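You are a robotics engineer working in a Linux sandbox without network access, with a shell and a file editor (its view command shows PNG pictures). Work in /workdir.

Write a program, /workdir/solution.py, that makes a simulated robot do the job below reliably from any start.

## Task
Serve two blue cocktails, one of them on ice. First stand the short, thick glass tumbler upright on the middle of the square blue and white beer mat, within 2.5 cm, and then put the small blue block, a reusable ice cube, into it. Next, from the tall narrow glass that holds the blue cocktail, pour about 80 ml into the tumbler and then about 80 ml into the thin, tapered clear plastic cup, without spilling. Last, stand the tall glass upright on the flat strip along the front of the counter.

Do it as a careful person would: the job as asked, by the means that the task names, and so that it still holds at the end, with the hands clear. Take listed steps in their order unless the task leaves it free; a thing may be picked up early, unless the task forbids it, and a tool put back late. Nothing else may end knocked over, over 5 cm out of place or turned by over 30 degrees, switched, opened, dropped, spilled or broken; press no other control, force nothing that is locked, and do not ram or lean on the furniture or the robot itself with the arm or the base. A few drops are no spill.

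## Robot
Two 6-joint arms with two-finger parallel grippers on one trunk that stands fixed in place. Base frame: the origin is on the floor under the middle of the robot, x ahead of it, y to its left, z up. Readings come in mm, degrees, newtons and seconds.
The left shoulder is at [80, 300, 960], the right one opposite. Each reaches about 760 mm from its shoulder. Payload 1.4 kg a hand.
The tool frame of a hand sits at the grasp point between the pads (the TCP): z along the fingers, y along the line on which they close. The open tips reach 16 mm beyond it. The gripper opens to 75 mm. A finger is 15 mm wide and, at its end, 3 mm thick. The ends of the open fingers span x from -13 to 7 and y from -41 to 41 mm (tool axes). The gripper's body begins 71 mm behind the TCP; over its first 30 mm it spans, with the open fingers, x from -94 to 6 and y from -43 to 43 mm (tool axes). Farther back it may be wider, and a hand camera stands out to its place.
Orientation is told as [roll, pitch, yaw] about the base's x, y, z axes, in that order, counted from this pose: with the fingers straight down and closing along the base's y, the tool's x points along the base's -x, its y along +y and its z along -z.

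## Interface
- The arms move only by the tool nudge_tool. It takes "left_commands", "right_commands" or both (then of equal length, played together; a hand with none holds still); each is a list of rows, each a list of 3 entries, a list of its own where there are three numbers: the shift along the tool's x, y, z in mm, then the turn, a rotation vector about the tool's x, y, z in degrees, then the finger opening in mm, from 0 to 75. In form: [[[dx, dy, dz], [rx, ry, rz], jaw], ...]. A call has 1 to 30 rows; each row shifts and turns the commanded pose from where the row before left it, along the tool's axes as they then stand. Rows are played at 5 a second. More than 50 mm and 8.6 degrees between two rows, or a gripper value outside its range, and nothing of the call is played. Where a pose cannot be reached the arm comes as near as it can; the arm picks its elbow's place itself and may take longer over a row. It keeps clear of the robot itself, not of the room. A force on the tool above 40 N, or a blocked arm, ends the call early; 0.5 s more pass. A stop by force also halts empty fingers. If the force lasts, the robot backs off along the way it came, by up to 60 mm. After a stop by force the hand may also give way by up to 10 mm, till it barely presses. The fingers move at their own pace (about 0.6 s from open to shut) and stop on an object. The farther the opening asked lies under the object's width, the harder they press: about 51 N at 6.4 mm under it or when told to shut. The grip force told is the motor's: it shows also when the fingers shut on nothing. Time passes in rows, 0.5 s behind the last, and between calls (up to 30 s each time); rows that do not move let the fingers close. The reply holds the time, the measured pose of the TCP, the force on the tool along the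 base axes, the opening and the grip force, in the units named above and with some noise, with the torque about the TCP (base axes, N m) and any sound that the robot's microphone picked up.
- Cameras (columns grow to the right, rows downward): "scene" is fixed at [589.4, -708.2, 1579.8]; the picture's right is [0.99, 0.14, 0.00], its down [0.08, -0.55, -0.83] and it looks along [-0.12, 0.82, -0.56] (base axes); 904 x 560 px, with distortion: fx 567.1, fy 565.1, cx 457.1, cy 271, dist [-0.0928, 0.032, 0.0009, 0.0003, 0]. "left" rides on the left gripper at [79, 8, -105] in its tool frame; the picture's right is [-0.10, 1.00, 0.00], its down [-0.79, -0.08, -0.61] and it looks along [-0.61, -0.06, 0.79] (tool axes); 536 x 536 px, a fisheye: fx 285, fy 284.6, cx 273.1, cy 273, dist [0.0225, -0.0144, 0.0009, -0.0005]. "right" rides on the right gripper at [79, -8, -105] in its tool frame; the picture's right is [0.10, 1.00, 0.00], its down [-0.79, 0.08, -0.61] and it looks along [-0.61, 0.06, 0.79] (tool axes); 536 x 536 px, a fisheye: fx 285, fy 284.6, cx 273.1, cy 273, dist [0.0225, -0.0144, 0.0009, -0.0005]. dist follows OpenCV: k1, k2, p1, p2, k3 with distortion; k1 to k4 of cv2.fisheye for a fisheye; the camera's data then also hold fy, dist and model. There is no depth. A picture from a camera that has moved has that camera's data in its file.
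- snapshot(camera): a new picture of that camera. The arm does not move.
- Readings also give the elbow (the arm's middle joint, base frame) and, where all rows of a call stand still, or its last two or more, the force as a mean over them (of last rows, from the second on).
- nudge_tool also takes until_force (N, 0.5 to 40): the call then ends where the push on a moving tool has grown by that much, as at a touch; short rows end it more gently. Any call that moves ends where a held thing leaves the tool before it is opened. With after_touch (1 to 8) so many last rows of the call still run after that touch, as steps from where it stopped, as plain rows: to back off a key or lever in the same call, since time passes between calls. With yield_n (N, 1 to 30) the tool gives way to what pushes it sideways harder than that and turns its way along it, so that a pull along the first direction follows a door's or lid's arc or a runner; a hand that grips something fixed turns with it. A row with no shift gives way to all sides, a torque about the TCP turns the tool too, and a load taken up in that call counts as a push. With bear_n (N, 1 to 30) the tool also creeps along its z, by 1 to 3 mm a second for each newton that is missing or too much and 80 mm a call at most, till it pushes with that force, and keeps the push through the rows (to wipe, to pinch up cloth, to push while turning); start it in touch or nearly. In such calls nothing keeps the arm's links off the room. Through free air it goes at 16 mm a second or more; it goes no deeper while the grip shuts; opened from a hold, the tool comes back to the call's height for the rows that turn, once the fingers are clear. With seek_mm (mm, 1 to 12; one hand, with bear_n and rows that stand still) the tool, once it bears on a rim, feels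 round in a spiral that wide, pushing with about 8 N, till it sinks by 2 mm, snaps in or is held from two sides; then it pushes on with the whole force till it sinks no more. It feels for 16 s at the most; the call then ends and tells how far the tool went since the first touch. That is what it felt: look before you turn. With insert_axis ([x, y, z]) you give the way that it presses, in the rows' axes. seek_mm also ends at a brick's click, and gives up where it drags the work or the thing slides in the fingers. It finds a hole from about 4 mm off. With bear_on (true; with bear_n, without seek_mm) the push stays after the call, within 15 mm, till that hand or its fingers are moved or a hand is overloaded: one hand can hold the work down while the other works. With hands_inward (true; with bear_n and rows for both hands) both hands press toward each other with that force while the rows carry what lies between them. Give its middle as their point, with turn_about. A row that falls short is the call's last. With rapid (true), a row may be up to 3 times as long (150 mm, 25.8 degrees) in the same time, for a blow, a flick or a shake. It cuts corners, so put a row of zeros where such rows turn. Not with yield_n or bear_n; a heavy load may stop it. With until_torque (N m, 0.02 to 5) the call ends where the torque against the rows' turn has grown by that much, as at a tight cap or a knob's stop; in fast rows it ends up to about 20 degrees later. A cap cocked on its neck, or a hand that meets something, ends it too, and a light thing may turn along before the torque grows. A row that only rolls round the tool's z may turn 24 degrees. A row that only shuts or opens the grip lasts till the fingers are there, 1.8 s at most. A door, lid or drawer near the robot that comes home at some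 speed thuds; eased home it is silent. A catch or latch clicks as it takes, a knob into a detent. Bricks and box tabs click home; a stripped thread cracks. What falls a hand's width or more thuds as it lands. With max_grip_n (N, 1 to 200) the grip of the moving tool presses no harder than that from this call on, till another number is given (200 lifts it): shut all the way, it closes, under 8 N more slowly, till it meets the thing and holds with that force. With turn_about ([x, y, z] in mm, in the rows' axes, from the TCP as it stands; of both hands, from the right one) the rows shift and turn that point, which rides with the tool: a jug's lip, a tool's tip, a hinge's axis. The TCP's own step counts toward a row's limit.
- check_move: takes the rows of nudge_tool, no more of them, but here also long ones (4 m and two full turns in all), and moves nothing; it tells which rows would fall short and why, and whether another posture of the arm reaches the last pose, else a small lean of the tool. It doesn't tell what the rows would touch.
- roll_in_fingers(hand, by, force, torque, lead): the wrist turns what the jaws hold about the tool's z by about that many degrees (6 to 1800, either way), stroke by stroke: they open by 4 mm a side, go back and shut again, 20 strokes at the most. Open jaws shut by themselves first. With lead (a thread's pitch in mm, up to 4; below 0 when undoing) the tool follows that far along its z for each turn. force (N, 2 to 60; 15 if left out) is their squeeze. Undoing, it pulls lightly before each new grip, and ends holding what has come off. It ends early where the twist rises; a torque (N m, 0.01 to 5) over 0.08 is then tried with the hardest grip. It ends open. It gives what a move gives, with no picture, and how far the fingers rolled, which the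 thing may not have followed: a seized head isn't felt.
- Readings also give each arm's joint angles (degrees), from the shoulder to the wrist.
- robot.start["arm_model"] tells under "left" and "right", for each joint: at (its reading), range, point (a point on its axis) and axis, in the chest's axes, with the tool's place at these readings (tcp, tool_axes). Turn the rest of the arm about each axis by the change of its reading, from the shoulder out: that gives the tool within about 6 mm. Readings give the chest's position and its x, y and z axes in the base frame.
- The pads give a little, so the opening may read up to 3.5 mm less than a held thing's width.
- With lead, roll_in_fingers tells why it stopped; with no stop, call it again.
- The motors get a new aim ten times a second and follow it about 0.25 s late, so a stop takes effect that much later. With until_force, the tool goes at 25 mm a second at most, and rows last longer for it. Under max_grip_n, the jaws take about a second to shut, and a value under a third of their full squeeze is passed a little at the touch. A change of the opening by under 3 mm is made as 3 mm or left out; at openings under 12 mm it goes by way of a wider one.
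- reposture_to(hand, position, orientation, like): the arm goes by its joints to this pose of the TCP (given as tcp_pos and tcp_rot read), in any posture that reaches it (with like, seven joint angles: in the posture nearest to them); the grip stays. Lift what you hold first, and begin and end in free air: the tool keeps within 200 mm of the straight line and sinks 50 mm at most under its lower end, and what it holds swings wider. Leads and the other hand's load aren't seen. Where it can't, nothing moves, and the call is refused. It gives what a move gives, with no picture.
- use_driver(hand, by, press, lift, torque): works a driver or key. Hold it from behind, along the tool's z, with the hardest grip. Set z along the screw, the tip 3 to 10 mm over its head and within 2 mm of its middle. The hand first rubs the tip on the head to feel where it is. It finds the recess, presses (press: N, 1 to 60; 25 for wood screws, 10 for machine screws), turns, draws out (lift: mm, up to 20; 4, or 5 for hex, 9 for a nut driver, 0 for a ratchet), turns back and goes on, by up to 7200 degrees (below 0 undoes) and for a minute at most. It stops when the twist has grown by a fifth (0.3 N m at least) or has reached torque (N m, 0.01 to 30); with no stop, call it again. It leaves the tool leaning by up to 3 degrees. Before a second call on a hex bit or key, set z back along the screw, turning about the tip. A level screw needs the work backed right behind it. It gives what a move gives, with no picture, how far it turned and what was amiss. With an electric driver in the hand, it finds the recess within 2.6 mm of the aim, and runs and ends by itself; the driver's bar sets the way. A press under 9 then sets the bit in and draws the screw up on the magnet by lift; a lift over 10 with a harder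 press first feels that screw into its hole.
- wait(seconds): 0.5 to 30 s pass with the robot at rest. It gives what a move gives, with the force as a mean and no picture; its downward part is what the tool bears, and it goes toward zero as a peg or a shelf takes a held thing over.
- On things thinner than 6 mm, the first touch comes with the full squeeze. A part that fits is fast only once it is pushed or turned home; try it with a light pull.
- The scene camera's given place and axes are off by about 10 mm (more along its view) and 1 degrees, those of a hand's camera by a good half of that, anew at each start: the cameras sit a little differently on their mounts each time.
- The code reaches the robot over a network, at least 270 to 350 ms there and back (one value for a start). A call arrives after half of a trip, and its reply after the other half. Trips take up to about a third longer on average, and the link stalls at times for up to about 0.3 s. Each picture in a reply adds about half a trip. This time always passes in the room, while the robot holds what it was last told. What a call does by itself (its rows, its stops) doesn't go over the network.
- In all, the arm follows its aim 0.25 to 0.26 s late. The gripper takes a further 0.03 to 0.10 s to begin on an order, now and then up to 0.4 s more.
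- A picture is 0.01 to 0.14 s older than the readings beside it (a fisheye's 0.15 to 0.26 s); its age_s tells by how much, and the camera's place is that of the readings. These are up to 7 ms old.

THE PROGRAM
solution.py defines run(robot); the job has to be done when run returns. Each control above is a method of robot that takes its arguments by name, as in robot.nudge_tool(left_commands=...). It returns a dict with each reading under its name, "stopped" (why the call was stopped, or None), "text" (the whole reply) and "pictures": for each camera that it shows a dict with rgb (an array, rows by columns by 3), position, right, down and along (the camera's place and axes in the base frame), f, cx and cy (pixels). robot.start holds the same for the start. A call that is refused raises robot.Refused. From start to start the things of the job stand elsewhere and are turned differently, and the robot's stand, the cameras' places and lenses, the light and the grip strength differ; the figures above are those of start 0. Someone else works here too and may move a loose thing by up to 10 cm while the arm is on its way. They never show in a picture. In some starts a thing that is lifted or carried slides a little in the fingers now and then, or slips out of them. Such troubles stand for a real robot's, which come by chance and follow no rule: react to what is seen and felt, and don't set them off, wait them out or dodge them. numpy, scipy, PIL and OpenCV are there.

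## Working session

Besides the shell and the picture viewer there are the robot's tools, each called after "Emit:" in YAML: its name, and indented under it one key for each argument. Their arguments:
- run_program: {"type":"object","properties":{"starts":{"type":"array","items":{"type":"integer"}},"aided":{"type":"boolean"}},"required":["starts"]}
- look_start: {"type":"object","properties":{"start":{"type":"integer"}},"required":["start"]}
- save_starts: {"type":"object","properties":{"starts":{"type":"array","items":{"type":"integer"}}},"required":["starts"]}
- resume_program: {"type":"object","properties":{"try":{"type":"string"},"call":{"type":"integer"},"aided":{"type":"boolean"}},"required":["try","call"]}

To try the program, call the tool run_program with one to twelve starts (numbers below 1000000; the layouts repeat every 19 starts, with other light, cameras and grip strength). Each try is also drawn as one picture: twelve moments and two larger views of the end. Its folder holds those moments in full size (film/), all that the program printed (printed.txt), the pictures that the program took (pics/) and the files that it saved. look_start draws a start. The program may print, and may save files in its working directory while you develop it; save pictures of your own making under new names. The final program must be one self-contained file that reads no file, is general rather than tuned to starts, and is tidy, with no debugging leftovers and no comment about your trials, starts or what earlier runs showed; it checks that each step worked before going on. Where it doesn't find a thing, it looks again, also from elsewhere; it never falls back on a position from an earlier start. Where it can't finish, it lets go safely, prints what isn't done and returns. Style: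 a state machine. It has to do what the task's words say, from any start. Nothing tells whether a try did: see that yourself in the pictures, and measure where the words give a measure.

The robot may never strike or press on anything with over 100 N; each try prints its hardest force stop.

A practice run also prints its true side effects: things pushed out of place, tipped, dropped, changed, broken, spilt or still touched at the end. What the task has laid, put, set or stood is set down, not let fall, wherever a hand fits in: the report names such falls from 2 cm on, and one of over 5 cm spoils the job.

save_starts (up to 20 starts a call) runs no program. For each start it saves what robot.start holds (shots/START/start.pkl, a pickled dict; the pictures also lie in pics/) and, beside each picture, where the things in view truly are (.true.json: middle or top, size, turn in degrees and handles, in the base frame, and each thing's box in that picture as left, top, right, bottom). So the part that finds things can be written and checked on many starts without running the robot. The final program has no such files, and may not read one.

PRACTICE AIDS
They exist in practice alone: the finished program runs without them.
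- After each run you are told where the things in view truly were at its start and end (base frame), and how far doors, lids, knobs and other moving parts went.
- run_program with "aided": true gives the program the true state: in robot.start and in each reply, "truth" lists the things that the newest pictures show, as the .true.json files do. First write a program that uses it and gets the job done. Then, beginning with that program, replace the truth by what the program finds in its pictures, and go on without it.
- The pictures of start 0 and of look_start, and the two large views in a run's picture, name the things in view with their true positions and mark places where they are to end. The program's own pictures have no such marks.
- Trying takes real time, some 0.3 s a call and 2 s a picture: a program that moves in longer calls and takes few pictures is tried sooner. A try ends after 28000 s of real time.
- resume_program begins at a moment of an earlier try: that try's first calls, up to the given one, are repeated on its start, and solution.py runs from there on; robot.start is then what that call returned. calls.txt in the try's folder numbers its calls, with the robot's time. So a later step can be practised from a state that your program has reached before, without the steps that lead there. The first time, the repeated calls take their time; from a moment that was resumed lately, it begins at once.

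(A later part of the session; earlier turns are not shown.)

Emit:
run_program:
  starts: [0,2,3,4,6,7,8,9,10,11,13,15]
  aided: true

```text
start 0: the program ran to its end; ended at 317 s after 135 calls; force stops 0; side effects: none; picture: runs/009_start0/film.png
truly, at the start (base frame, mm): tumbler middle [488.0, 273.0, 946.0], turned -110.0 degrees; beer mat middle [515.0, -81.0, 901.0], turned 162.0 degrees; small block middle [526.0, 64.0, 922.0], turned 73.0 degrees; tall glass middle [598.0, -195.0, 975.0], turned -97.0 degrees; plastic cup middle [700.0, -205.0, 933.0], turned -90.0 degrees; counter front strip top [510.0, 200.0, 900.0], turned -90.0 degrees; third lane key middle [403.0, 286.0, 775.0], slid to -0.0 (shut 0.0, open 5.0); fifth lane key middle [403.0, -205.0, 775.0], slid to -0.0 (shut 0.0, open 5.0); sixth lane key middle [403.0, -448.0, 775.0], slid to -0.0 (shut 0.0, open 5.0); second lane key middle [403.0, 521.0, 775.0], slid to -0.0 (shut 0.0, open 5.0); fourth lane key middle [403.0, 43.0, 775.0], slid to -0.0 (shut 0.0, open 5.0); fifth cup carrier middle [701.0, -205.0, 886.0], slid to 334.8 (shut 0.0, open 335.0)
truly, at the end (base frame, mm): tumbler middle [513.0, -87.0, 948.0], turned -173.0 degrees; beer mat middle [515.0, -81.0, 901.0], turned 162.0 degrees; small block middle [513.0, -88.0, 936.0], turned 50.0 degrees; tall glass middle [548.0, -266.0, 975.0], turned -102.0 degrees; plastic cup middle [700.0, -205.0, 933.0], turned -90.0 degrees; counter front strip top [510.0, 200.0, 900.0], turned -90.0 degrees; sixth lane key middle [403.0, -448.0, 775.0], slid to -0.0 (shut 0.0, open 5.0); fifth lane key middle [403.0, -205.0, 775.0], slid to -0.0 (shut 0.0, open 5.0)
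truly, parts that move: third lane key slides from 0 (shut) to 5 (open) mm: -0 at the start, -0 to -0 on the way, -0 at the end; fifth lane key slides from 0 (shut) to 5 (open) mm: -0 at the start, -0 to -0 on the way, -0 at the end; sixth lane key slides from 0 (shut) to 5 (open) mm: -0 at the start, -0 to -0 on the way, -0 at the end; second lane key slides from 0 (shut) to 5 (open) mm: -0 at the start, -0 to -0 on the way, -0 at the end; fourth lane key slides from 0 (shut) to 5 (open) mm: -0 at the start, -0 to -0 on the way, -0 at the end; fifth cup carrier slides from 0 (shut) to 335 (open) mm: 334.8 at the start, 334.8 to 334.8 on the way, 334.8 at the end; third cup carrier slides from 0 (shut) to 318 (open) mm: 0 at the start, 0 to 0 on the way, 0 at the end; sixth cup carrier slides from 0 (shut) to 377 (open) mm: 0 at the start, 0 to 0 on the way, 0 at the end

start 2: the program ran to its end; ended at 232 s after 121 calls; force stops 0; side effects: none; picture: runs/009_start2/film.png
truly, at the start (base frame, mm): tumbler middle [594.0, -20.0, 946.0], turned 172.0 degrees; beer mat middle [561.0, -169.0, 901.0], turned -99.0 degrees; small block middle [414.0, 22.0, 922.0], turned 89.0 degrees; tall glass middle [466.0, -213.0, 975.0], turned 96.0 degrees; plastic cup middle [700.0, -305.0, 933.0], turned -90.0 degrees; counter front strip top [510.0, 100.0, 900.0], turned -90.0 degrees; fifth lane key middle [403.0, -305.0, 775.0], slid to -0.0 (shut 0.0, open 5.0); third lane key middle [403.0, 186.0, 775.0], slid to -0.0 (shut 0.0, open 5.0); second lane key middle [403.0, 421.0, 775.0], slid to -0.0 (shut 0.0, open 5.0); fourth lane key middle [403.0, -57.0, 775.0], slid to -0.0 (shut 0.0, open 5.0); sixth lane key middle [403.0, -548.0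, 775.0], slid to -0.0 (shut 0.0, open 5.0); first lane key middle [403.0, 662.0, 775.0], slid to -0.0 (shut 0.0, open 5.0); fifth cup carrier middle [701.0, -305.0, 886.0], slid to 334.8 (shut 0.0, open 335.0)
truly, at the end (base frame, mm): tumbler middle [563.0, -167.0, 948.0], turned 118.0 degrees; beer mat middle [562.0, -169.0, 901.0], turned -99.0 degrees; small block middle [563.0, -167.0, 936.0], turned 48.0 degrees; tall glass middle [514.0, -57.0, 975.0], turned 129.0 degrees; plastic cup middle [700.0, -305.0, 933.0], turned -90.0 degrees; counter front strip top [510.0, 100.0, 900.0], turned -90.0 degrees; fifth lane key middle [403.0, -305.0, 775.0], slid to -0.0 (shut 0.0, open 5.0); second lane key middle [403.0, 421.0, 775.0], slid to -0.0 (shut 0.0, open 5.0); sixth lane key middle [403.0, -548.0, 775.0], slid to -0.0 (shut 0.0, open 5.0); third lane key middle [403.0, 186.0, 775.0], slid to -0.0 (shut 0.0, open 5.0); first lane key middle [403.0, 662.0, 775.0], slid to -0.0 (shut 0.0, open 5.0); fifth cup carrier middle [701.0, -305.0, 886.0], slid to 334.8 (shut 0.0, open 335.0); fourth lane key middle [403.0, -57.0, 775.0], slid to -0.0 (shut 0.0, open 5.0)
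truly, parts that move: fifth lane key slides from 0 (shut) to 5 (open) mm: -0 at the start, -0 to -0 on the way, -0 at the end; third lane key slides from 0 (shut) to 5 (open) mm: -0 at the start, -0 to -0 on the way, -0 at the end; second lane key slides from 0 (shut) to 5 (open) mm: -0 at the start, -0 to -0 on the way, -0 at the end; fourth lane key slides from 0 (shut) to 5 (open) mm: -0 at the start, -0 to -0 on the way, -0 at the end; sixth lane key slides from 0 (shut) to 5 (open) mm: -0 at the start, -0 to -0 on the way, -0 at the end; first lane key slides from 0 (shut) to 5 (open) mm: -0 at the start, -0 to -0 on the way, -0 at the end; fifth cup carrier slides from 0 (shut) to 335 (open) mm: 334.8 at the start, 334.8 to 334.8 on the way, 334.8 at the end; fourth cup carrier slides from 0 (shut) to 319 (open) mm: 0 at the start, 0 to 0 on the way, 0 at the end
Setback: the tumbler can't be seen where it stood
Setback: the tumbler can't be taken
Setback: the tumbler can't be taken
Setback: the tumbler can't be taken
Setback: the tumbler can't be taken
Not done: standing the tumbler on the mat
Not done: pouring into the tumbler
Not done: pouring into the cup
Not done: standing the tall glass on the strip

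start 3: the program ran to its end; ended at 319 s after 138 calls; force stops 0; side effects: none; picture: runs/009_start3/film.png
truly, at the start (base frame, mm): tumbler middle [580.0, -33.0, 946.0], turned 65.0 degrees; beer mat middle [598.0, -153.0, 901.0], turned -112.0 degrees; small block middle [428.0, -219.0, 922.0], turned -167.0 degrees; tall glass middle [526.0, -380.0, 975.0], turned 35.0 degrees; plastic cup middle [700.0, -355.0, 933.0], turned -90.0 degrees; counter front strip top [510.0, 50.0, 900.0], turned -90.0 degrees; fifth lane key middle [403.0, -355.0, 775.0], slid to -0.0 (shut 0.0, open 5.0); second lane key middle [403.0, 371.0, 775.0], slid to -0.0 (shut 0.0, open 5.0); third lane key middle [403.0, 136.0, 775.0], slid to -0.0 (shut 0.0, open 5.0); fourth lane key middle [403.0, -107.0, 775.0], slid to -0.0 (shut 0.0, open 5.0); sixth lane key middle [403.0, -598.0, 775.0], slid to -0.0 (shut 0.0, open 5.0); first lane key middle [403.0, 612.0, 775.0], slid to -0.0 (shut 0.0, open 5.0); fifth cup carrier middle [701.0, -355.0, 886.0], slid to 334.8 (shut 0.0, open 335.0)
truly, at the end (base frame, mm): tumbler middle [598.0, -157.0, 948.0], turned 70.0 degrees; beer mat middle [598.0, -153.0, 901.0], turned -112.0 degrees; tall glass middle [549.0, -416.0, 975.0], turned 18.0 degrees; plastic cup middle [701.0, -354.0, 933.0], turned -90.0 degrees; counter front strip top [510.0, 50.0, 900.0], turned -90.0 degrees; fifth lane key middle [403.0, -355.0, 775.0], slid to -0.0 (shut 0.0, open 5.0); second lane key middle [403.0, 371.0, 775.0], slid to -0.0 (shut 0.0, open 5.0); sixth lane key middle [403.0, -598.0, 775.0], slid to -0.0 (shut 0.0, open 5.0); third lane key middle [403.0, 136.0, 775.0], slid to -0.0 (shut 0.0, open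 5.0); first lane key middle [403.0, 612.0, 775.0], slid to -0.0 (shut 0.0, open 5.0); fourth lane key middle [403.0, -107.0, 775.0], slid to -0.0 (shut 0.0, open 5.0); fifth cup carrier middle [701.0, -355.0, 886.0], slid to 334.8 (shut 0.0, open 335.0)
truly, parts that move: fifth lane key slides from 0 (shut) to 5 (open) mm: -0 at the start, -0 to -0 on the way, -0 at the end; second lane key slides from 0 (shut) to 5 (open) mm: -0 at the start, -0 to -0 on the way, -0 at the end; third lane key slides from 0 (shut) to 5 (open) mm: -0 at the start, -0 to -0 on the way, -0 at the end; fourth lane key slides from 0 (shut) to 5 (open) mm: -0 at the start, -0 to -0 on the way, -0 at the end; sixth lane key slides from 0 (shut) to 5 (open) mm: -0 at the start, -0 to -0 on the way, -0 at the end; first lane key slides from 0 (shut) to 5 (open) mm: -0 at the start, -0 to -0 on the way, -0 at the end; fifth cup carrier slides from 0 (shut) to 335 (open) mm: 334.8 at the start, 334.8 to 334.8 on the way, 334.8 at the end; fourth cup carrier slides from 0 (shut) to 319 (open) mm: 0 at the start, 0 to 0 on the way, 0 at the end

start 4: the program ran to its end; ended at 350 s after 168 calls; force stops 0; side effects: none; picture: runs/009_start4/film.png
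truly, at the start (base frame, mm): tumbler middle [585.0, 71.0, 946.0], turned -19.0 degrees; beer mat middle [480.0, -211.0, 901.0], turned 4.0 degrees; small block middle [543.0, -113.0, 922.0], turned -67.0 degrees; tall glass middle [566.0, -443.0, 975.0], turned -123.0 degrees; plastic cup middle [700.0, -255.0, 933.0], turned -90.0 degrees; counter front strip top [510.0, 150.0, 900.0], turned -90.0 degrees; fifth lane key middle [403.0, -255.0, 775.0], slid to -0.0 (shut 0.0, open 5.0); third lane key middle [403.0, 236.0, 775.0], slid to -0.0 (shut 0.0, open 5.0); second lane key middle [403.0, 471.0, 775.0], slid to -0.0 (shut 0.0, open 5.0); sixth lane key middle [403.0, -498.0, 775.0], slid to -0.0 (shut 0.0, open 5.0); fourth lane key middle [403.0, -7.0, 775.0], slid to -0.0 (shut 0.0, open 5.0); fifth cup carrier middle [701.0, -255.0, 886.0], slid to 334.8 (shut 0.0, open 335.0); first lane key middle [403.0, 712.0, 775.0], slid to -0.0 (shut 0.0, open 5.0)
truly, at the end (base frame, mm): tumbler middle [481.0, -216.0, 948.0], turned -20.0 degrees; beer mat middle [478.0, -211.0, 901.0], turned 2.0 degrees; small block middle [481.0, -216.0, 936.0], turned -79.0 degrees; tall glass middle [564.0, -363.0, 975.0], turned -136.0 degrees; plastic cup middle [700.0, -255.0, 933.0], turned -90.0 degrees; counter front strip top [510.0, 150.0, 900.0], turned -90.0 degrees; fifth lane key middle [403.0, -255.0, 775.0], slid to -0.0 (shut 0.0, open 5.0); sixth lane key middle [403.0, -498.0, 775.0], slid to -0.0 (shut 0.0, open 5.0); fifth cup carrier middle [701.0, -255.0, 886.0], slid to 334.8 (shut 0.0, open 335.0)
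truly, parts that move: fifth lane key slides from 0 (shut) to 5 (open) mm: -0 at the start, -0 to -0 on the way, -0 at the end; third lane key slides from 0 (shut) to 5 (open) mm: -0 at the start, -0 to -0 on the way, -0 at the end; second lane key slides from 0 (shut) to 5 (open) mm: -0 at the start, -0 to -0 on the way, -0 at the end; sixth lane key slides from 0 (shut) to 5 (open) mm: -0 at the start, -0 to -0 on the way, -0 at the end; fourth lane key slides from 0 (shut) to 5 (open) mm: -0 at the start, -0 to -0 on the way, -0 at the end; fifth cup carrier slides from 0 (shut) to 335 (open) mm: 334.8 at the start, 334.8 to 334.8 on the way, 334.8 at the end; first lane key slides from 0 (shut) to 5 (open) mm: -0 at the start, -0 to -0 on the way, -0 at the end; fourth cup carrier slides from 0 (shut) to 319 (open) mm: 0 at the start, 0 to 0 on the way, 0 at the end
Setback: the cup can't be seen where it stood

start 6: the program ran to its end; ended at 418 s after 172 calls; force stops 0; side effects: none; picture: runs/009_start6/film.png
truly, at the start (base frame, mm): tumbler middle [580.0, 238.0, 946.0], turned -51.0 degrees; beer mat middle [621.0, -45.0, 901.0], turned 125.0 degrees; small block middle [460.0, 74.0, 922.0], turned 81.0 degrees; tall glass middle [505.0, -168.0, 975.0], turned 85.0 degrees; plastic cup middle [700.0, -205.0, 933.0], turned -90.0 degrees; counter front strip top [510.0, 200.0, 900.0], turned -90.0 degrees; third lane key middle [403.0, 286.0, 775.0], slid to -0.0 (shut 0.0, open 5.0); fifth lane key middle [403.0, -205.0, 775.0], slid to -0.0 (shut 0.0, open 5.0); sixth lane key middle [403.0, -448.0, 775.0], slid to -0.0 (shut 0.0, open 5.0); second lane key middle [403.0, 521.0, 775.0], slid to -0.0 (shut 0.0, open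 5.0); fourth lane key middle [403.0, 43.0, 775.0], slid to -0.0 (shut 0.0, open 5.0); fifth cup carrier middle [701.0, -205.0, 886.0], slid to 334.8 (shut 0.0, open 335.0)
truly, at the end (base frame, mm): tumbler middle [627.0, -50.0, 948.0], turned -90.0 degrees; beer mat middle [621.0, -45.0, 901.0], turned 125.0 degrees; tall glass middle [567.0, -265.0, 975.0], turned 78.0 degrees; plastic cup middle [700.0, -204.0, 933.0], turned -90.0 degrees; counter front strip top [510.0, 200.0, 900.0], turned -90.0 degrees; sixth lane key middle [403.0, -448.0, 775.0], slid to -0.0 (shut 0.0, open 5.0); fifth lane key middle [403.0, -205.0, 775.0], slid to -0.0 (shut 0.0, open 5.0)
truly, parts that move: third lane key slides from 0 (shut) to 5 (open) mm: -0 at the start, -0 to -0 on the way, -0 at the end; fifth lane key slides from 0 (shut) to 5 (open) mm: -0 at the start, -0 to -0 on the way, -0 at the end; sixth lane key slides from 0 (shut) to 5 (open) mm: -0 at the start, -0 to -0 on the way, -0 at the end; second lane key slides from 0 (shut) to 5 (open) mm: -0 at the start, -0 to -0 on the way, -0 at the end; fourth lane key slides from 0 (shut) to 5 (open) mm: -0 at the start, -0 to -0 on the way, -0 at the end; fifth cup carrier slides from 0 (shut) to 335 (open) mm: 334.8 at the start, 334.8 to 334.8 on the way, 334.8 at the end; first lane key slides from 0 (shut) to 5 (open) mm: -0 at the start, -0 to -0 on the way, -0 at the end; fourth cup carrier slides from 0 (shut) to 319 (open) mm: 0 at the start, 0 to 0 on the way, 0 at the end
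Setback: the cup can't be found
Setback: the right hand was stopped: stopped in row 19 (right hand): the arm was blocked; the commanded pose is now the measured one

start 7: the program ran to its end; ended at 275 s after 126 calls; force stops 0; side effects: none; picture: runs/009_start7/film.png
truly, at the start (base frame, mm): tumbler middle [541.0, 225.0, 946.0], turned 121.0 degrees; beer mat middle [491.0, -47.0, 901.0], turned -142.0 degrees; small block middle [433.0, 148.0, 922.0], turned 81.0 degrees; tall glass middle [508.0, -268.0, 975.0], turned -146.0 degrees; plastic cup middle [700.0, -205.0, 933.0], turned -90.0 degrees; counter front strip top [510.0, 200.0, 900.0], turned -90.0 degrees; third lane key middle [403.0, 286.0, 775.0], slid to -0.0 (shut 0.0, open 5.0); fifth lane key middle [403.0, -205.0, 775.0], slid to -0.0 (shut 0.0, open 5.0); sixth lane key middle [403.0, -448.0, 775.0], slid to -0.0 (shut 0.0, open 5.0); second lane key middle [403.0, 521.0, 775.0], slid to -0.0 (shut 0.0, open 5.0); fourth lane key middle [403.0, 43.0, 775.0], slid to -0.0 (shut 0.0, open 5.0); fifth cup carrier middle [701.0, -205.0, 886.0], slid to 334.8 (shut 0.0, open 335.0)
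truly, at the end (base frame, mm): tumbler middle [490.0, -49.0, 948.0], turned 72.0 degrees; beer mat middle [491.0, -47.0, 901.0], turned -142.0 degrees; small block middle [490.0, -49.0, 936.0], turned 51.0 degrees; tall glass middle [515.0, -240.0, 975.0], turned -113.0 degrees; plastic cup middle [700.0, -206.0, 933.0], turned -90.0 degrees; counter front strip top [510.0, 200.0, 900.0], turned -90.0 degrees; sixth lane key middle [403.0, -448.0, 775.0], slid to -0.0 (shut 0.0, open 5.0); fifth lane key middle [403.0, -205.0, 775.0], slid to -0.0 (shut 0.0, open 5.0)
truly, parts that move: third lane key slides from 0 (shut) to 5 (open) mm: -0 at the start, -0 to -0 on the way, -0 at the end; fifth lane key slides from 0 (shut) to 5 (open) mm: -0 at the start, -0 to -0 on the way, -0 at the end; sixth lane key slides from 0 (shut) to 5 (open) mm: -0 at the start, -0 to -0 on the way, -0 at the end; second lane key slides from 0 (shut) to 5 (open) mm: -0 at the start, -0 to -0 on the way, -0 at the end; fourth lane key slides from 0 (shut) to 5 (open) mm: -0 at the start, -0 to -0 on the way, -0 at the end; fifth cup carrier slides from 0 (shut) to 335 (open) mm: 334.8 at the start, 334.8 to 334.8 on the way, 334.8 at the end; sixth cup carrier slides from 0 (shut) to 377 (open) mm: 0 at the start, 0 to 0 on the way, 0 at the end

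start 8: the program ran to its end; ended at 311 s after 140 calls; force stops 0; side effects: none; picture: runs/009_start8/film.png
truly, at the start (base frame, mm): tumbler middle [507.0, 293.0, 946.0], turned -108.0 degrees; beer mat middle [625.0, 74.0, 901.0], turned -111.0 degrees; small block middle [405.0, 222.0, 922.0], turned -81.0 degrees; tall glass middle [517.0, -165.0, 975.0], turned 86.0 degrees; plastic cup middle [700.0, -305.0, 933.0], turned -90.0 degrees; counter front strip top [510.0, 100.0, 900.0], turned -90.0 degrees; fifth lane key middle [403.0, -305.0, 775.0], slid to -0.0 (shut 0.0, open 5.0); second lane key middle [403.0, 421.0, 775.0], slid to -0.0 (shut 0.0, open 5.0); third lane key middle [403.0, 186.0, 775.0], slid to -0.0 (shut 0.0, open 5.0); fourth lane key middle [403.0, -57.0, 775.0], slid to -0.0 (shut 0.0, open 5.0); sixth lane key middle [403.0, -548.0, 775.0], slid to -0.0 (shut 0.0, open 5.0); first lane key middle [403.0, 662.0, 775.0], slid to -0.0 (shut 0.0, open 5.0); fifth cup carrier middle [701.0, -305.0, 886.0], slid to 334.8 (shut 0.0, open 335.0)
truly, at the end (base frame, mm): tumbler middle [625.0, 74.0, 948.0], turned -125.0 degrees; beer mat middle [625.0, 74.0, 901.0], turned -111.0 degrees; small block middle [625.0, 75.0, 936.0], turned -119.0 degrees; tall glass middle [537.0, -261.0, 975.0], turned 89.0 degrees; plastic cup middle [700.0, -305.0, 933.0], turned -90.0 degrees; counter front strip top [510.0, 100.0, 900.0], turned -90.0 degrees; fifth lane key middle [403.0, -305.0, 775.0], slid to -0.0 (shut 0.0, open 5.0); sixth lane key middle [403.0, -548.0, 775.0], slid to -0.0 (shut 0.0, open 5.0); third lane key middle [403.0, 186.0, 775.0], slid to -0.0 (shut 0.0, open 5.0); fifth cup carrier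 middle [701.0, -305.0, 886.0], slid to 334.8 (shut 0.0, open 335.0); fourth lane key middle [403.0, -57.0, 775.0], slid to -0.0 (shut 0.0, open 5.0)
truly, parts that move: fifth lane key slides from 0 (shut) to 5 (open) mm: -0 at the start, -0 to -0 on the way, -0 at the end; second lane key slides from 0 (shut) to 5 (open) mm: -0 at the start, -0 to -0 on the way, -0 at the end; third lane key slides from 0 (shut) to 5 (open) mm: -0 at the start, -0 to -0 on the way, -0 at the end; fourth lane key slides from 0 (shut) to 5 (open) mm: -0 at the start, -0 to -0 on the way, -0 at the end; sixth lane key slides from 0 (shut) to 5 (open) mm: -0 at the start, -0 to -0 on the way, -0 at the end; first lane key slides from 0 (shut) to 5 (open) mm: -0 at the start, -0 to -0 on the way, -0 at the end; fifth cup carrier slides from 0 (shut) to 335 (open) mm: 334.8 at the start, 334.8 to 334.8 on the way, 334.8 at the end; third cup carrier slides from 0 (shut) to 318 (open) mm: 0 at the start, 0 to 0 on the way, 0 at the end
Setback: the right hand was stopped: stopped in row 6 (right hand): the arm was blocked; the commanded pose is now the measured one
Setback: the right hand was stopped: stopped in row 19 (right hand): the arm was blocked; the commanded pose is now the measured one
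Setback: the right hand was stopped: stopped in row 8 (right hand): the arm was blocked; the commanded pose is now the measured one

start 9: the program ran to its end; ended at 2943 s after 1452 calls; force stops 0; side effects: none; picture: runs/009_start9/film.png
truly, at the start (base frame, mm): tumbler middle [498.0, 126.0, 946.0], turned 1.0 degrees; beer mat middle [528.0, -72.0, 901.0], turned -103.0 degrees; small block middle [513.0, 22.0, 922.0], turned -4.0 degrees; tall glass middle [589.0, -229.0, 975.0], turned 127.0 degrees; plastic cup middle [700.0, -255.0, 933.0], turned -90.0 degrees; counter front strip top [510.0, 150.0, 900.0], turned -90.0 degrees; fifth lane key middle [403.0, -255.0, 775.0], slid to -0.0 (shut 0.0, open 5.0); third lane key middle [403.0, 236.0, 775.0], slid to -0.0 (shut 0.0, open 5.0); second lane key middle [403.0, 471.0, 775.0], slid to -0.0 (shut 0.0, open 5.0); sixth lane key middle [403.0, -498.0, 775.0], slid to -0.0 (shut 0.0, open 5.0); fourth lane key middle [403.0, -7.0, 775.0], slid to -0.0 (shut 0.0, open 5.0); fifth cup carrier middle [701.0, -255.0, 886.0], slid to 334.8 (shut 0.0, open 335.0); first lane key middle [403.0, 712.0, 775.0], slid to -0.0 (shut 0.0, open 5.0)
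truly, at the end (base frame, mm): tumbler middle [529.0, -80.0, 948.0], turned 2.0 degrees; beer mat middle [528.0, -72.0, 901.0], turned -103.0 degrees; small block middle [528.0, -80.0, 936.0], turned 25.0 degrees; tall glass middle [528.0, 86.0, 975.0], turned -95.0 degrees; plastic cup middle [700.0, -255.0, 933.0], turned -90.0 degrees; counter front strip top [510.0, 150.0, 900.0], turned -90.0 degrees; fifth lane key middle [403.0, -255.0, 775.0], slid to -0.0 (shut 0.0, open 5.0); sixth lane key middle [403.0, -498.0, 775.0], slid to -0.0 (shut 0.0, open 5.0)
truly, parts that move: fifth lane key slides from 0 (shut) to 5 (open) mm: -0 at the start, -0 to -0 on the way, -0 at the end; third lane key slides from 0 (shut) to 5 (open) mm: -0 at the start, -0 to -0 on the way, -0 at the end; second lane key slides from 0 (shut) to 5 (open) mm: -0 at the start, -0 to -0 on the way, -0 at the end; sixth lane key slides from 0 (shut) to 5 (open) mm: -0 at the start, -0 to -0 on the way, -0 at the end; fourth lane key slides from 0 (shut) to 5 (open) mm: -0 at the start, -0 to -0 on the way, -0 at the end; fifth cup carrier slides from 0 (shut) to 335 (open) mm: 334.8 at the start, 334.8 to 334.8 on the way, 334.8 at the end; first lane key slides from 0 (shut) to 5 (open) mm: -0 at the start, -0 to -0 on the way, -0 at the end
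Setback: the cup can't be seen where it stood
Setback: the cup can't be found
Setback: the cup can't be found
Not done: pouring into the cup
Not done: standing the tall glass on the strip

start 10: the program ran to its end; ended at 304 s after 135 calls; force stops 0; side effects: none; picture: runs/009_start10/film.png
truly, at the start (base frame, mm): tumbler middle [600.0, 243.0, 946.0], turned -43.0 degrees; beer mat middle [543.0, 113.0, 901.0], turned 174.0 degrees; small block middle [436.0, 240.0, 922.0], turned -60.0 degrees; tall glass middle [420.0, -33.0, 975.0], turned 103.0 degrees; plastic cup middle [700.0, -305.0, 933.0], turned -90.0 degrees; counter front strip top [510.0, 100.0, 900.0], turned -90.0 degrees; fifth lane key middle [403.0, -305.0, 775.0], slid to -0.0 (shut 0.0, open 5.0); third lane key middle [403.0, 186.0, 775.0], slid to -0.0 (shut 0.0, open 5.0); second lane key middle [403.0, 421.0, 775.0], slid to -0.0 (shut 0.0, open 5.0); fourth lane key middle [403.0, -57.0, 775.0], slid to -0.0 (shut 0.0, open 5.0); sixth lane key middle [403.0, -548.0, 775.0], slid to -0.0 (shut 0.0, open 5.0); first lane key middle [403.0, 662.0, 775.0], slid to -0.0 (shut 0.0, open 5.0); fifth cup carrier middle [701.0, -305.0, 886.0], slid to 334.8 (shut 0.0, open 335.0)
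truly, at the end (base frame, mm): tumbler middle [543.0, 108.0, 948.0], turned -45.0 degrees; beer mat middle [543.0, 113.0, 901.0], turned 174.0 degrees; small block middle [543.0, 108.0, 936.0], turned -108.0 degrees; tall glass middle [520.0, -366.0, 975.0], turned 90.0 degrees; plastic cup middle [700.0, -305.0, 933.0], turned -90.0 degrees; counter front strip top [510.0, 100.0, 900.0], turned -90.0 degrees; fifth lane key middle [403.0, -305.0, 775.0], slid to -0.0 (shut 0.0, open 5.0); sixth lane key middle [403.0, -548.0, 775.0], slid to -0.0 (shut 0.0, open 5.0); third lane key middle [403.0, 186.0, 775.0], slid to -0.0 (shut 0.0, open 5.0); fifth cup carrier middle [701.0, -305.0, 886.0], slid to 334.8 (shut 0.0, open 335.0); fourth lane key middle [403.0, -57.0, 775.0], slid to -0.0 (shut 0.0, open 5.0)
truly, parts that move: fifth lane key slides from 0 (shut) to 5 (open) mm: -0 at the start, -0 to -0 on the way, -0 at the end; third lane key slides from 0 (shut) to 5 (open) mm: -0 at the start, -0 to -0 on the way, -0 at the end; second lane key slides from 0 (shut) to 5 (open) mm: -0 at the start, -0 to -0 on the way, -0 at the end; fourth lane key slides from 0 (shut) to 5 (open) mm: -0 at the start, -0 to -0 on the way, -0 at the end; sixth lane key slides from 0 (shut) to 5 (open) mm: -0 at the start, -0 to -0 on the way, -0 at the end; first lane key slides from 0 (shut) to 5 (open) mm: -0 at the start, -0 to -0 on the way, -0 at the end; fifth cup carrier slides from 0 (shut) to 335 (open) mm: 334.8 at the start, 334.8 to 334.8 on the way, 334.8 at the end; third cup carrier slides from 0 (shut) to 318 (open) mm: 0 at the start, 0 to 0 on the way, 0 at the end

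start 11: the program ran to its end; ended at 298 s after 138 calls; force stops 0; side effects: none; picture: runs/009_start11/film.png
truly, at the start (base frame, mm): tumbler middle [425.0, 164.0, 946.0], turned 15.0 degrees; beer mat middle [579.0, -35.0, 901.0], turned 162.0 degrees; small block middle [425.0, -79.0, 922.0], turned 69.0 degrees; tall glass middle [552.0, -323.0, 975.0], turned -142.0 degrees; plastic cup middle [650.0, -155.0, 933.0], turned -90.0 degrees; counter front strip top [460.0, 250.0, 900.0], turned -90.0 degrees; third lane key middle [353.0, 336.0, 775.0], slid to -0.0 (shut 0.0, open 5.0); sixth lane key middle [353.0, -398.0, 775.0], slid to -0.0 (shut 0.0, open 5.0); fourth lane key middle [353.0, 93.0, 775.0], slid to -0.0 (shut 0.0, open 5.0); second lane key middle [353.0, 571.0, 775.0], slid to -0.0 (shut 0.0, open 5.0); fifth lane key middle [353.0, -155.0, 775.0], slid to -0.0 (shut 0.0, open 5.0)
truly, at the end (base frame, mm): tumbler middle [580.0, -45.0, 948.0], turned 9.0 degrees; beer mat middle [579.0, -37.0, 901.0], turned 162.0 degrees; small block middle [580.0, -45.0, 936.0], turned 26.0 degrees; tall glass middle [512.0, -215.0, 975.0], turned -158.0 degrees; plastic cup middle [650.0, -155.0, 933.0], turned -90.0 degrees; counter front strip top [460.0, 250.0, 900.0], turned -90.0 degrees; third lane key middle [353.0, 336.0, 775.0], slid to -0.0 (shut 0.0, open 5.0); sixth lane key middle [353.0, -398.0, 775.0], slid to -0.0 (shut 0.0, open 5.0); fifth lane key middle [353.0, -155.0, 775.0], slid to -0.0 (shut 0.0, open 5.0); fourth lane key middle [353.0, 93.0, 775.0], slid to -0.0 (shut 0.0, open 5.0); fifth cup carrier middle [651.0, -155.0, 886.0], slid to 334.8 (shut 0.0, open 335.0)
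truly, parts that move: third lane key slides from 0 (shut) to 5 (open) mm: -0 at the start, -0 to -0 on the way, -0 at the end; sixth lane key slides from 0 (shut) to 5 (open) mm: -0 at the start, -0 to -0 on the way, -0 at the end; fourth lane key slides from 0 (shut) to 5 (open) mm: -0 at the start, -0 to -0 on the way, -0 at the end; second lane key slides from 0 (shut) to 5 (open) mm: -0 at the start, -0 to -0 on the way, -0 at the end; fifth lane key slides from 0 (shut) to 5 (open) mm: -0 at the start, -0 to -0 on the way, -0 at the end; fifth cup carrier slides from 0 (shut) to 335 (open) mm: 334.8 at the start, 334.8 to 334.8 on the way, 334.8 at the end; fourth cup carrier slides from 0 (shut) to 319 (open) mm: 0 at the start, 0 to 0 on the way, 0 at the end; sixth cup carrier slides from 0 (shut) to 377 (open) mm: 0 at the start, 0 to 0 on the way, 0 at the end

start 13: the program ran to its end; ended at 479 s after 202 calls; force stops 0; side effects: spoon glass is still touched; picture: runs/009_start13/film.png
truly, at the start (base frame, mm): tumbler middle [594.0, 37.0, 946.0], turned -84.0 degrees; beer mat middle [457.0, -24.0, 901.0], turned 165.0 degrees; small block middle [427.0, 170.0, 922.0], turned 88.0 degrees; tall glass middle [606.0, -268.0, 975.0], turned -19.0 degrees; plastic cup middle [700.0, -105.0, 933.0], turned -90.0 degrees; counter front strip top [510.0, 300.0, 900.0], turned -90.0 degrees; sixth lane key middle [403.0, -348.0, 775.0], slid to -0.0 (shut 0.0, open 5.0); third lane key middle [403.0, 386.0, 775.0], slid to -0.0 (shut 0.0, open 5.0); fourth lane key middle [403.0, 143.0, 775.0], slid to -0.0 (shut 0.0, open 5.0); fifth lane key middle [403.0, -105.0, 775.0], slid to -0.0 (shut 0.0, open 5.0); second lane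 key middle [403.0, 621.0, 775.0], slid to -0.0 (shut 0.0, open 5.0); fifth cup carrier middle [701.0, -105.0, 886.0], slid to 334.8 (shut 0.0, open 335.0)
truly, at the end (base frame, mm): tumbler middle [449.0, -26.0, 948.0], turned -90.0 degrees; beer mat middle [457.0, -24.0, 901.0], turned 165.0 degrees; small block middle [449.0, -26.0, 936.0], turned 52.0 degrees; tall glass middle [676.0, -189.0, 1104.0], turned -4.0 degrees; plastic cup middle [700.0, -105.0, 933.0], turned -90.0 degrees; counter front strip top [510.0, 300.0, 900.0], turned -90.0 degrees; fifth cup carrier middle [701.0, -105.0, 886.0], slid to 334.8 (shut 0.0, open 335.0)
truly, parts that move: sixth lane key slides from 0 (shut) to 5 (open) mm: -0 at the start, -0 to -0 on the way, -0 at the end; third lane key slides from 0 (shut) to 5 (open) mm: -0 at the start, -0 to -0 on the way, -0 at the end; fourth lane key slides from 0 (shut) to 5 (open) mm: -0 at the start, -0 to -0 on the way, -0 at the end; fifth lane key slides from 0 (shut) to 5 (open) mm: -0 at the start, -0 to -0 on the way, -0 at the end; second lane key slides from 0 (shut) to 5 (open) mm: -0 at the start, -0 to -0 on the way, -0 at the end; fifth cup carrier slides from 0 (shut) to 335 (open) mm: 334.8 at the start, 334.8 to 334.8 on the way, 334.8 at the end; sixth cup carrier slides from 0 (shut) to 377 (open) mm: 0 at the start, 0 to 0 on the way, 0 at the end
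Setback: the cup can't be seen where it stood
Setback: the cup can't be found
Setback: the cup can't be found
Setback: the cup can't be found
Setback: the cup can't be seen where it stood
Setback: there is no place for the glass
Setback: there is no place for the glass
Setback: there is no place for the glass
Not done: pouring into the cup
Not done: standing the tall glass on the strip

start 15: the program ran to its end; ended at 408 s after 214 calls; force stops 0; side effects: none; picture: runs/009_start15/film.png
truly, at the start (base frame, mm): tumbler middle [602.0, 187.0, 946.0], turned 28.0 degrees; beer mat middle [597.0, 12.0, 901.0], turned -176.0 degrees; small block middle [476.0, 92.0, 922.0], turned -26.0 degrees; tall glass middle [459.0, -1.0, 975.0], turned 139.0 degrees; plastic cup middle [700.0, -305.0, 933.0], turned -90.0 degrees; counter front strip top [510.0, 100.0, 900.0], turned -90.0 degrees; fifth lane key middle [403.0, -305.0, 775.0], slid to -0.0 (shut 0.0, open 5.0); third lane key middle [403.0, 186.0, 775.0], slid to -0.0 (shut 0.0, open 5.0); second lane key middle [403.0, 421.0, 775.0], slid to -0.0 (shut 0.0, open 5.0); fourth lane key middle [403.0, -57.0, 775.0], slid to -0.0 (shut 0.0, open 5.0); sixth lane key middle [403.0, -548.0, 775.0], slid to -0.0 (shut 0.0, open 5.0); first lane key middle [403.0, 662.0, 775.0], slid to -0.0 (shut 0.0, open 5.0); fifth cup carrier middle [701.0, -305.0, 886.0], slid to 334.8 (shut 0.0, open 335.0)
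truly, at the end (base frame, mm): tumbler middle [598.0, 19.0, 948.0], turned 12.0 degrees; beer mat middle [597.0, 12.0, 901.0], turned -176.0 degrees; small block middle [598.0, 19.0, 936.0], turned -27.0 degrees; tall glass middle [521.0, -86.0, 975.0], turned -177.0 degrees; plastic cup middle [700.0, -305.0, 933.0], turned -90.0 degrees; counter front strip top [510.0, 100.0, 900.0], turned -90.0 degrees; fifth lane key middle [403.0, -305.0, 775.0], slid to -0.0 (shut 0.0, open 5.0); second lane key middle [403.0, 421.0, 775.0], slid to -0.0 (shut 0.0, open 5.0); sixth lane key middle [403.0, -548.0, 775.0], slid to -0.0 (shut 0.0, open 5.0); third lane key middle [403.0, 186.0, 775.0], slid to -0.0 (shut 0.0, open 5.0); fifth cup carrier middle [701.0, -305.0, 886.0], slid to 334.8 (shut 0.0, open 335.0); fourth lane key middle [403.0, -57.0, 775.0], slid to -0.0 (shut 0.0, open 5.0)
truly, parts that move: fifth lane key slides from 0 (shut) to 5 (open) mm: -0 at the start, -0 to -0 on the way, -0 at the end; third lane key slides from 0 (shut) to 5 (open) mm: -0 at the start, -0 to -0 on the way, -0 at the end; second lane key slides from 0 (shut) to 5 (open) mm: -0 at the start, -0 to -0 on the way, -0 at the end; fourth lane key slides from 0 (shut) to 5 (open) mm: -0 at the start, -0 to -0 on the way, -0 at the end; sixth lane key slides from 0 (shut) to 5 (open) mm: -0 at the start, -0 to -0 on the way, -0 at the end; first lane key slides from 0 (shut) to 5 (open) mm: -0 at the start, -0 to -0 on the way, -0 at the end; fifth cup carrier slides from 0 (shut) to 335 (open) mm: 334.8 at the start, 334.8 to 334.8 on the way, 334.8 at the end; third cup carrier slides from 0 (shut) to 318 (open) mm: 0 at the start, 0 to 0 on the way, 0 at the end
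Setback: the left hand was stopped: stopped in row 7 (left hand): the held thing left the tool; the commanded pose is now the measured one
Setback: the tumbler can't be seen where it stood
Setback: the tumbler can't be taken
Setback: the tumbler can't be taken
Setback: the tumbler can't be taken
Not done: standing the tumbler on the mat
Not done: pouring into the tumbler
Not done: pouring into the cup
Not done: standing the tall glass on the strip
```

```bash
cd /workdir; dev/notes.sh 'GAUGE|END|SETBACK|TRUTH|REJECT|STOPPED' runs/009_start{0,3,4,6,7,8,10,11} | cut -c1-130
```

```text
### runs/009_start0
#19 t47 TRUTH moved tumbler [488. 273. 946.] -> [570. 327. 946.]
#83 t171 GAUGE V 195.9 {'tumbler': 0.0, 'cup': 0.0} lag 1.80
#90 t191 GAUGE V 155.6 {'tumbler': 40.30, 'cup': 0.0} lag 3.30
#98 t214 GAUGE V 113.6 {'tumbler': 82.32, 'cup': 0.0} lag 2.76
#100 t220 GAUGE V 112.9 {'tumbler': 82.32, 'cup': 0.0} lag 2.76
#108 t244 GAUGE V 52.9 {'tumbler': 82.32, 'cup': 60.09} lag 1.56
#116 t268 GAUGE V 50.4 {'tumbler': 82.32, 'cup': 62.52} lag 2.53
#123 t289 GAUGE V 32.2 {'tumbler': 82.32, 'cup': 80.69} lag 2.59
#135 t316 END {'tumbler': 82.32, 'cup': 80.69} 32.24
### runs/009_start3
#77 t148 GAUGE V 201.8 {'tumbler': 0.0, 'cup': 0.0} lag 1.80
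#84 t170 GAUGE V 153.0 {'tumbler': 48.79, 'cup': 0.0} lag 2.24
#91 t191 GAUGE V 133.8 {'tumbler': 67.98, 'cup': 0.0} lag 1.96
#99 t213 GAUGE V 118.6 {'tumbler': 83.19, 'cup': 0.0} lag 1.69
#101 t219 GAUGE V 118.0 {'tumbler': 83.19, 'cup': 0.0} lag 1.69
#109 t243 GAUGE V 67.5 {'tumbler': 83.19, 'cup': 50.44} lag 1.20
#117 t267 GAUGE V 57.1 {'tumbler': 83.19, 'cup': 60.86} lag 1.87
#125 t291 GAUGE V 32.8 {'tumbler': 83.19, 'cup': 85.14} lag 2.84
#138 t318 END {'tumbler': 83.19, 'cup': 85.14} 32.84
### runs/009_start4
#80 t151 GAUGE V 202.5 {'tumbler': 0.0, 'cup': 0.0} lag 1.80
#87 t171 GAUGE V 149.8 {'tumbler': 52.66, 'cup': 0.0} lag 2.06
#100 t198 GAUGE V 123.7 {'tumbler': 78.79, 'cup': 0.0} lag 2.06
#109 t211 SETBACK the cup can't be seen where it stood
#127 t247 GAUGE V 121.8 {'tumbler': 78.79, 'cup': 0.0} lag 2.06
#132 t256 GAUGE V 124.3 {'tumbler': 78.79, 'cup': 0.0} lag 2.06
#139 t278 GAUGE V 69.4 {'tumbler': 78.79, 'cup': 54.92} lag 0.38
#147 t301 GAUGE V 66.9 {'tumbler': 78.79, 'cup': 57.38} lag 2.38
#155 t323 GAUGE V 49.2 {'tumbler': 78.79, 'cup': 75.11} lag 2.78
#168 t349 END {'tumbler': 78.79, 'cup': 75.11} 49.19
### runs/009_start6
#42 t116 SETBACK the cup can't be found
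#111 t254 GAUGE V 195.9 {'tumbler': 0.0, 'cup': 0.0} lag 1.80
#117 t276 STOPPED stopped in row 19 (right hand): the arm was blocked; the commanded pose is now the measured one
#117 t276 SETBACK the right hand was stopped: stopped in row 19 (right hand): the arm was blocked; the commanded pose is now the m
#120 t279 GAUGE V 147.9 {'tumbler': 48.01, 'cup': 0.0} lag 1.02
#129 t302 GAUGE V 130.7 {'tumbler': 65.24, 'cup': 0.0} lag 0.12
#136 t322 GAUGE V 135.1 {'tumbler': 60.78, 'cup': 0.0} lag 2.22
#144 t344 GAUGE V 116.1 {'tumbler': 79.80, 'cup': 0.0} lag 2.63
#146 t350 GAUGE V 116.1 {'tumbler': 79.80, 'cup': 0.0} lag 2.63
#153 t372 GAUGE V 53.5 {'tumbler': 79.80, 'cup': 62.63} lag 1.49
#160 t393 GAUGE V 41.9 {'tumbler': 79.80, 'cup': 74.18} lag 2.41
#172 t418 END {'tumbler': 79.80, 'cup': 74.18} 41.91
### runs/009_start7
#80 t153 GAUGE V 197.2 {'tumbler': 0.0, 'cup': 0.0} lag 1.80
#87 t174 GAUGE V 155.6 {'tumbler': 41.61, 'cup': 0.0} lag 2.86
#95 t195 GAUGE V 118.0 {'tumbler': 79.22, 'cup': 0.0} lag 2.65
#97 t202 GAUGE V 118.6 {'tumbler': 79.22, 'cup': 0.0} lag 2.65
#105 t225 GAUGE V 57.7 {'tumbler': 79.22, 'cup': 60.88} lag 1.67
#113 t247 GAUGE V 45.6 {'tumbler': 79.22, 'cup': 73.06} lag 2.28
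#126 t274 END {'tumbler': 79.22, 'cup': 73.06} 45.55
### runs/009_start8
#86 t168 GAUGE V 193.9 {'tumbler': 0.0, 'cup': 0.0} lag 1.80
#87 t172 STOPPED stopped in row 6 (right hand): the arm was blocked; the commanded pose is now the measured one
#87 t172 SETBACK the right hand was stopped: stopped in row 6 (right hand): the arm was blocked; the commanded pose is now the mea
#90 t175 GAUGE V 193.3 {'tumbler': 0.0, 'cup': 0.0} lag 1.80
#96 t197 STOPPED stopped in row 19 (right hand): the arm was blocked; the commanded pose is now the measured one
#96 t197 SETBACK the right hand was stopped: stopped in row 19 (right hand): the arm was blocked; the commanded pose is now the me
#98 t201 STOPPED stopped in row 8 (right hand): the arm was blocked; the commanded pose is now the measured one
#98 t201 SETBACK the right hand was stopped: stopped in row 8 (right hand): the arm was blocked; the commanded pose is now the mea
#101 t206 GAUGE V 142.8 {'tumbler': 50.50, 'cup': 0.0} lag 2.26
#110 t229 GAUGE V 112.3 {'tumbler': 80.95, 'cup': 0.0} lag 1.86
#112 t235 GAUGE V 112.3 {'tumbler': 80.95, 'cup': 0.0} lag 1.86
#120 t260 GAUGE V 63.2 {'tumbler': 80.95, 'cup': 49.07} lag 2.04
#128 t284 GAUGE V 32.8 {'tumbler': 80.95, 'cup': 79.46} lag 2.71
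#140 t310 END {'tumbler': 80.95, 'cup': 79.46} 32.84
### runs/009_start10
#83 t167 GAUGE V 201.2 {'tumbler': 0.0, 'cup': 0.0} lag 1.80
#90 t188 GAUGE V 155.6 {'tumbler': 45.56, 'cup': 0.0} lag 2.28
#98 t210 GAUGE V 119.3 {'tumbler': 81.90, 'cup': 0.0} lag 2.35
#107 t230 GAUGE V 119.9 {'tumbler': 81.90, 'cup': 0.0} lag 2.35
#115 t254 GAUGE V 61.4 {'tumbler': 81.90, 'cup': 58.47} lag 1.72
#122 t275 GAUGE V 39.5 {'tumbler': 81.90, 'cup': 80.39} lag 1.75
#135 t303 END {'tumbler': 81.90, 'cup': 80.39} 39.49
### runs/009_start11
#82 t161 GAUGE V 208.4 {'tumbler': 0.0, 'cup': 0.0} lag 1.80
#90 t184 GAUGE V 166.6 {'tumbler': 41.84, 'cup': 0.0} lag 1.96
#104 t214 GAUGE V 128.7 {'tumbler': 79.66, 'cup': 0.0} lag 2.38
#109 t224 GAUGE V 127.5 {'tumbler': 79.66, 'cup': 0.0} lag 2.38
#117 t247 GAUGE V 63.9 {'tumbler': 79.66, 'cup': 63.62} lag 1.39
#125 t270 GAUGE V 46.2 {'tumbler': 79.66, 'cup': 81.32} lag 1.63
#136 t293 REJECTED cup [682.6 -138.1 870.5 -0. ] [-1.4 0.1] 0.71
#138 t297 END {'tumbler': 79.66, 'cup': 81.32} 46.16
```

```bash
cd /workdir && dev/notes.sh '.' runs/009_start2 | grep -v settled | sed -n '60,135p' | cut -c1-130
```

```text
#52 t99 depth 57.69
#56 t107 grip 51.5 -> 51.5 err [-0.2 0.2 -6.1] [-0.3 1.5 0.4]
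#58 t111 grip 62.0 -> 62.5 err [0.2 1. -4.8] [-0.2 0.7 0. ]
#58 t111 == check_ice
#58 t111 -- inspect tumbler
#60 t114 saw right glass score 0.69 z -0.6 tilt [-1. 0.3] d 208 map-true [5.4 -6.2]
#60 t114 saw right tumbler score 0.95 z 2.2 tilt [0.3 -0.2] d 240 map-true [4.6 -8. ]
#60 t114 iced True
#60 t114 == take_glass
#61 t114 saw scene mat score 0.80 z -5.3 tilt [0. -0.] d 1143 map-true [4.1 -8.6]
#61 t114 saw scene glass score 0.93 z 1.1 tilt [-0.2 0.1] d 1166 map-true [5.2 -7. ]
#61 t114 saw scene tumbler score 0.85 z 2.4 tilt [-0.3 0. ] d 1130 map-true [4.7 -8.1]
#61 t114 -- pick glass
#62 t117 grip 75.0 -> 75.0 err [-1.3 4.9 3.9] [0.2 -0.8 0.7]
#62 t117 -- inspect glass
#64 t119 saw right glass score 0.88 z -1.8 tilt [0.1 -0.3] d 279 map-true [5.4 -6.8]
#64 t119 saw right tumbler score 0.74 z 3.0 tilt [0.9 0. ] d 329 map-true [4.6 -8.1]
#67 t124 located 0.70 shift [0.3 -2.8 2.6] grip 97.2 lean [0.7 -0.4 0. ]
#67 t124 last look glass [2.5 -2.7]
#71 t133 grip 0.0 -> 60.5 err [-1.1 -0.1 0.4] [0.2 -0.1 -0.1]
#72 t137 holds glass right pitch 75.0 az -11 width 60.5 60.5 foot [85.7 0. 20.9] offsets [0. 0.4 -0.1 0. 0.7 -4.8 1.5 -2.2 2.8]
#72 t137 == plan_pour
#72 t137 == gauge_glass
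#72 t137 -- inspect tumbler
#74 t140 saw right tumbler score 0.67 z 1.8 tilt [-1.1 -1.2] d 260 map-true [4.7 -8. ]
#74 t140 located 0.87 shift [-0.7 -0. -4.3] grip 86.5 lean [-0.2 -0.4 0. ]
#74 t140 level (195.89, 0.66) bounds (120, 320) expected None
#74 t140 GAUGE V 195.9 {'tumbler': 0.0, 'cup': 0.0} lag 1.80
#74 t140 == tip_glass
#80 t161 TIP had 71.44 plan -68.0 13.81
#80 t161 == gauge_glass
#80 t161 -- inspect tumbler
#81 t161 saw right tumbler score 0.72 z -0.7 tilt [-1.3 0. ] d 252 map-true [4.9 -8. ]
#81 t161 located 0.89 shift [0.1 0. -0.6] grip 86.4 lean [0. -0.5 0. ]
#81 t161 level (145.96, 0.70) bounds (0, 207.89) expected 145.22
#81 t161 GAUGE V 146.0 {'tumbler': 49.93, 'cup': 0.0} lag 1.88
#81 t161 == tip_glass
#87 t181 TIP had 74.78 plan -68.0 13.81
#87 t181 == gauge_glass
#87 t181 -- inspect tumbler
#88 t181 miss right tumbler span 68
#88 t181 miss right tumbler span 260
#89 t181 saw scene mat score 0.80 z -5.6 tilt [0. 0.] d 1143 map-true [4.4 -8.2]
#89 t181 miss scene tumbler span 68
#89 t181 miss scene tumbler span 260
#91 t184 miss right tumbler span 68
#91 t184 miss right tumbler span 260
#92 t184 saw scene mat score 0.80 z -5.1 tilt [0. 0.] d 1143 map-true [4.4 -8.1]
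#92 t184 saw scene tumbler score 0.75 z 5.5 tilt [-0.1 0.1] d 1125 map-true [4.9 -8. ]
#94 t188 miss right tumbler span 68
#94 t188 miss right tumbler span 260
#95 t188 saw scene mat score 0.80 z -5.2 tilt [0. 0.] d 1143 map-true [4.4 -8. ]
#95 t188 saw scene tumbler score 0.82 z 2.5 tilt [-0.2 -0.1] d 1130 map-true [4.9 -8.1]
#95 t188 SETBACK the tumbler can't be seen where it stood
#95 t188 == recover
#96 t190 == survey
#97 t190 saw scene mat score 0.66 z -5.0 tilt [0. 0.] d 1143 map-true [4.4 -7.9]
#97 t190 saw scene tumbler score 0.84 z 2.4 tilt [-0.2 -0. ] d 1130 map-true [5.2 -9.1]
#97 t190 -- search tumbler
#98 t190 miss right tumbler span 260
#100 t195 miss right tumbler span 260
#102 t198 saw right tumbler score 0.61 z -1.2 tilt [-7.5 -1.6] d 373 map-true [269.7 225.1]
#102 t198 == plan_pour
#102 t198 == stand_glass
#103 t198 saw scene mat score 0.66 z -5.2 tilt [0. 0.] d 1143 map-true [4.3 -7.9]
#103 t198 miss scene tumbler span 90
#103 t198 miss scene tumbler span 260
#103 t198 -- set_down
#110 t214 grip 75.0 -> 74.5 err [-0.9 1. -11.5] [-0.8 1. 0.4]
#111 t217 -- inspect glass
#113 t220 saw right glass score 0.84 z 0.3 tilt [2.9 1.1] d 267 map-true [3.2 -5.7]
#113 t220 == take_tumbler
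#114 t220 miss scene mat span 66
#114 t220 miss scene mat span 260
#114 t220 saw scene glass score 0.91 z -8.1 tilt [-0.2 -0. ] d 1058 map-true [3.5 -5.7]
#114 t220 miss scene tumbler span 83
```

```bash
cd /workdir && cat > dev/show.py <<'E'
"""show.py run name n n n: pictures of a run with the mapped outline of a thing"""
from runv import *
m=module(); run='runs/'+sys.argv[1]; name=sys.argv[2]; ns=[int(a) for a in sys.argv[3:]]; ims=[]
for r,h,v,T in replay(m,run,lambda r:r['n'] in ns):
    im=big(v,1); p=r['places'].get(name)
    if p is not None:
        W,px,_=drawn(m,m.SHAPES[name],v,p); dots(im,px[::3],1,r=.8)
    im[v.usable==0]=im[v.usable==0]*.75
    im=im[::-1,::-1] if h else im[:536,184:720]
    ims.append(label(im,'%s #%d'%(sys.argv[1],r['n'])))
c=min(len(ims),3); ims+=[0*ims[0]]*(-len(ims)%c)
cv2.imwrite('/tmp/a.png',np.vstack([np.hstack(ims[i:i+c]) for i in range(0,len(ims),c)])[...,::-1])
E
python3 dev/show.py 009_start2 tumbler 81 88 91 94 98 102
```

```text
(no output)
```

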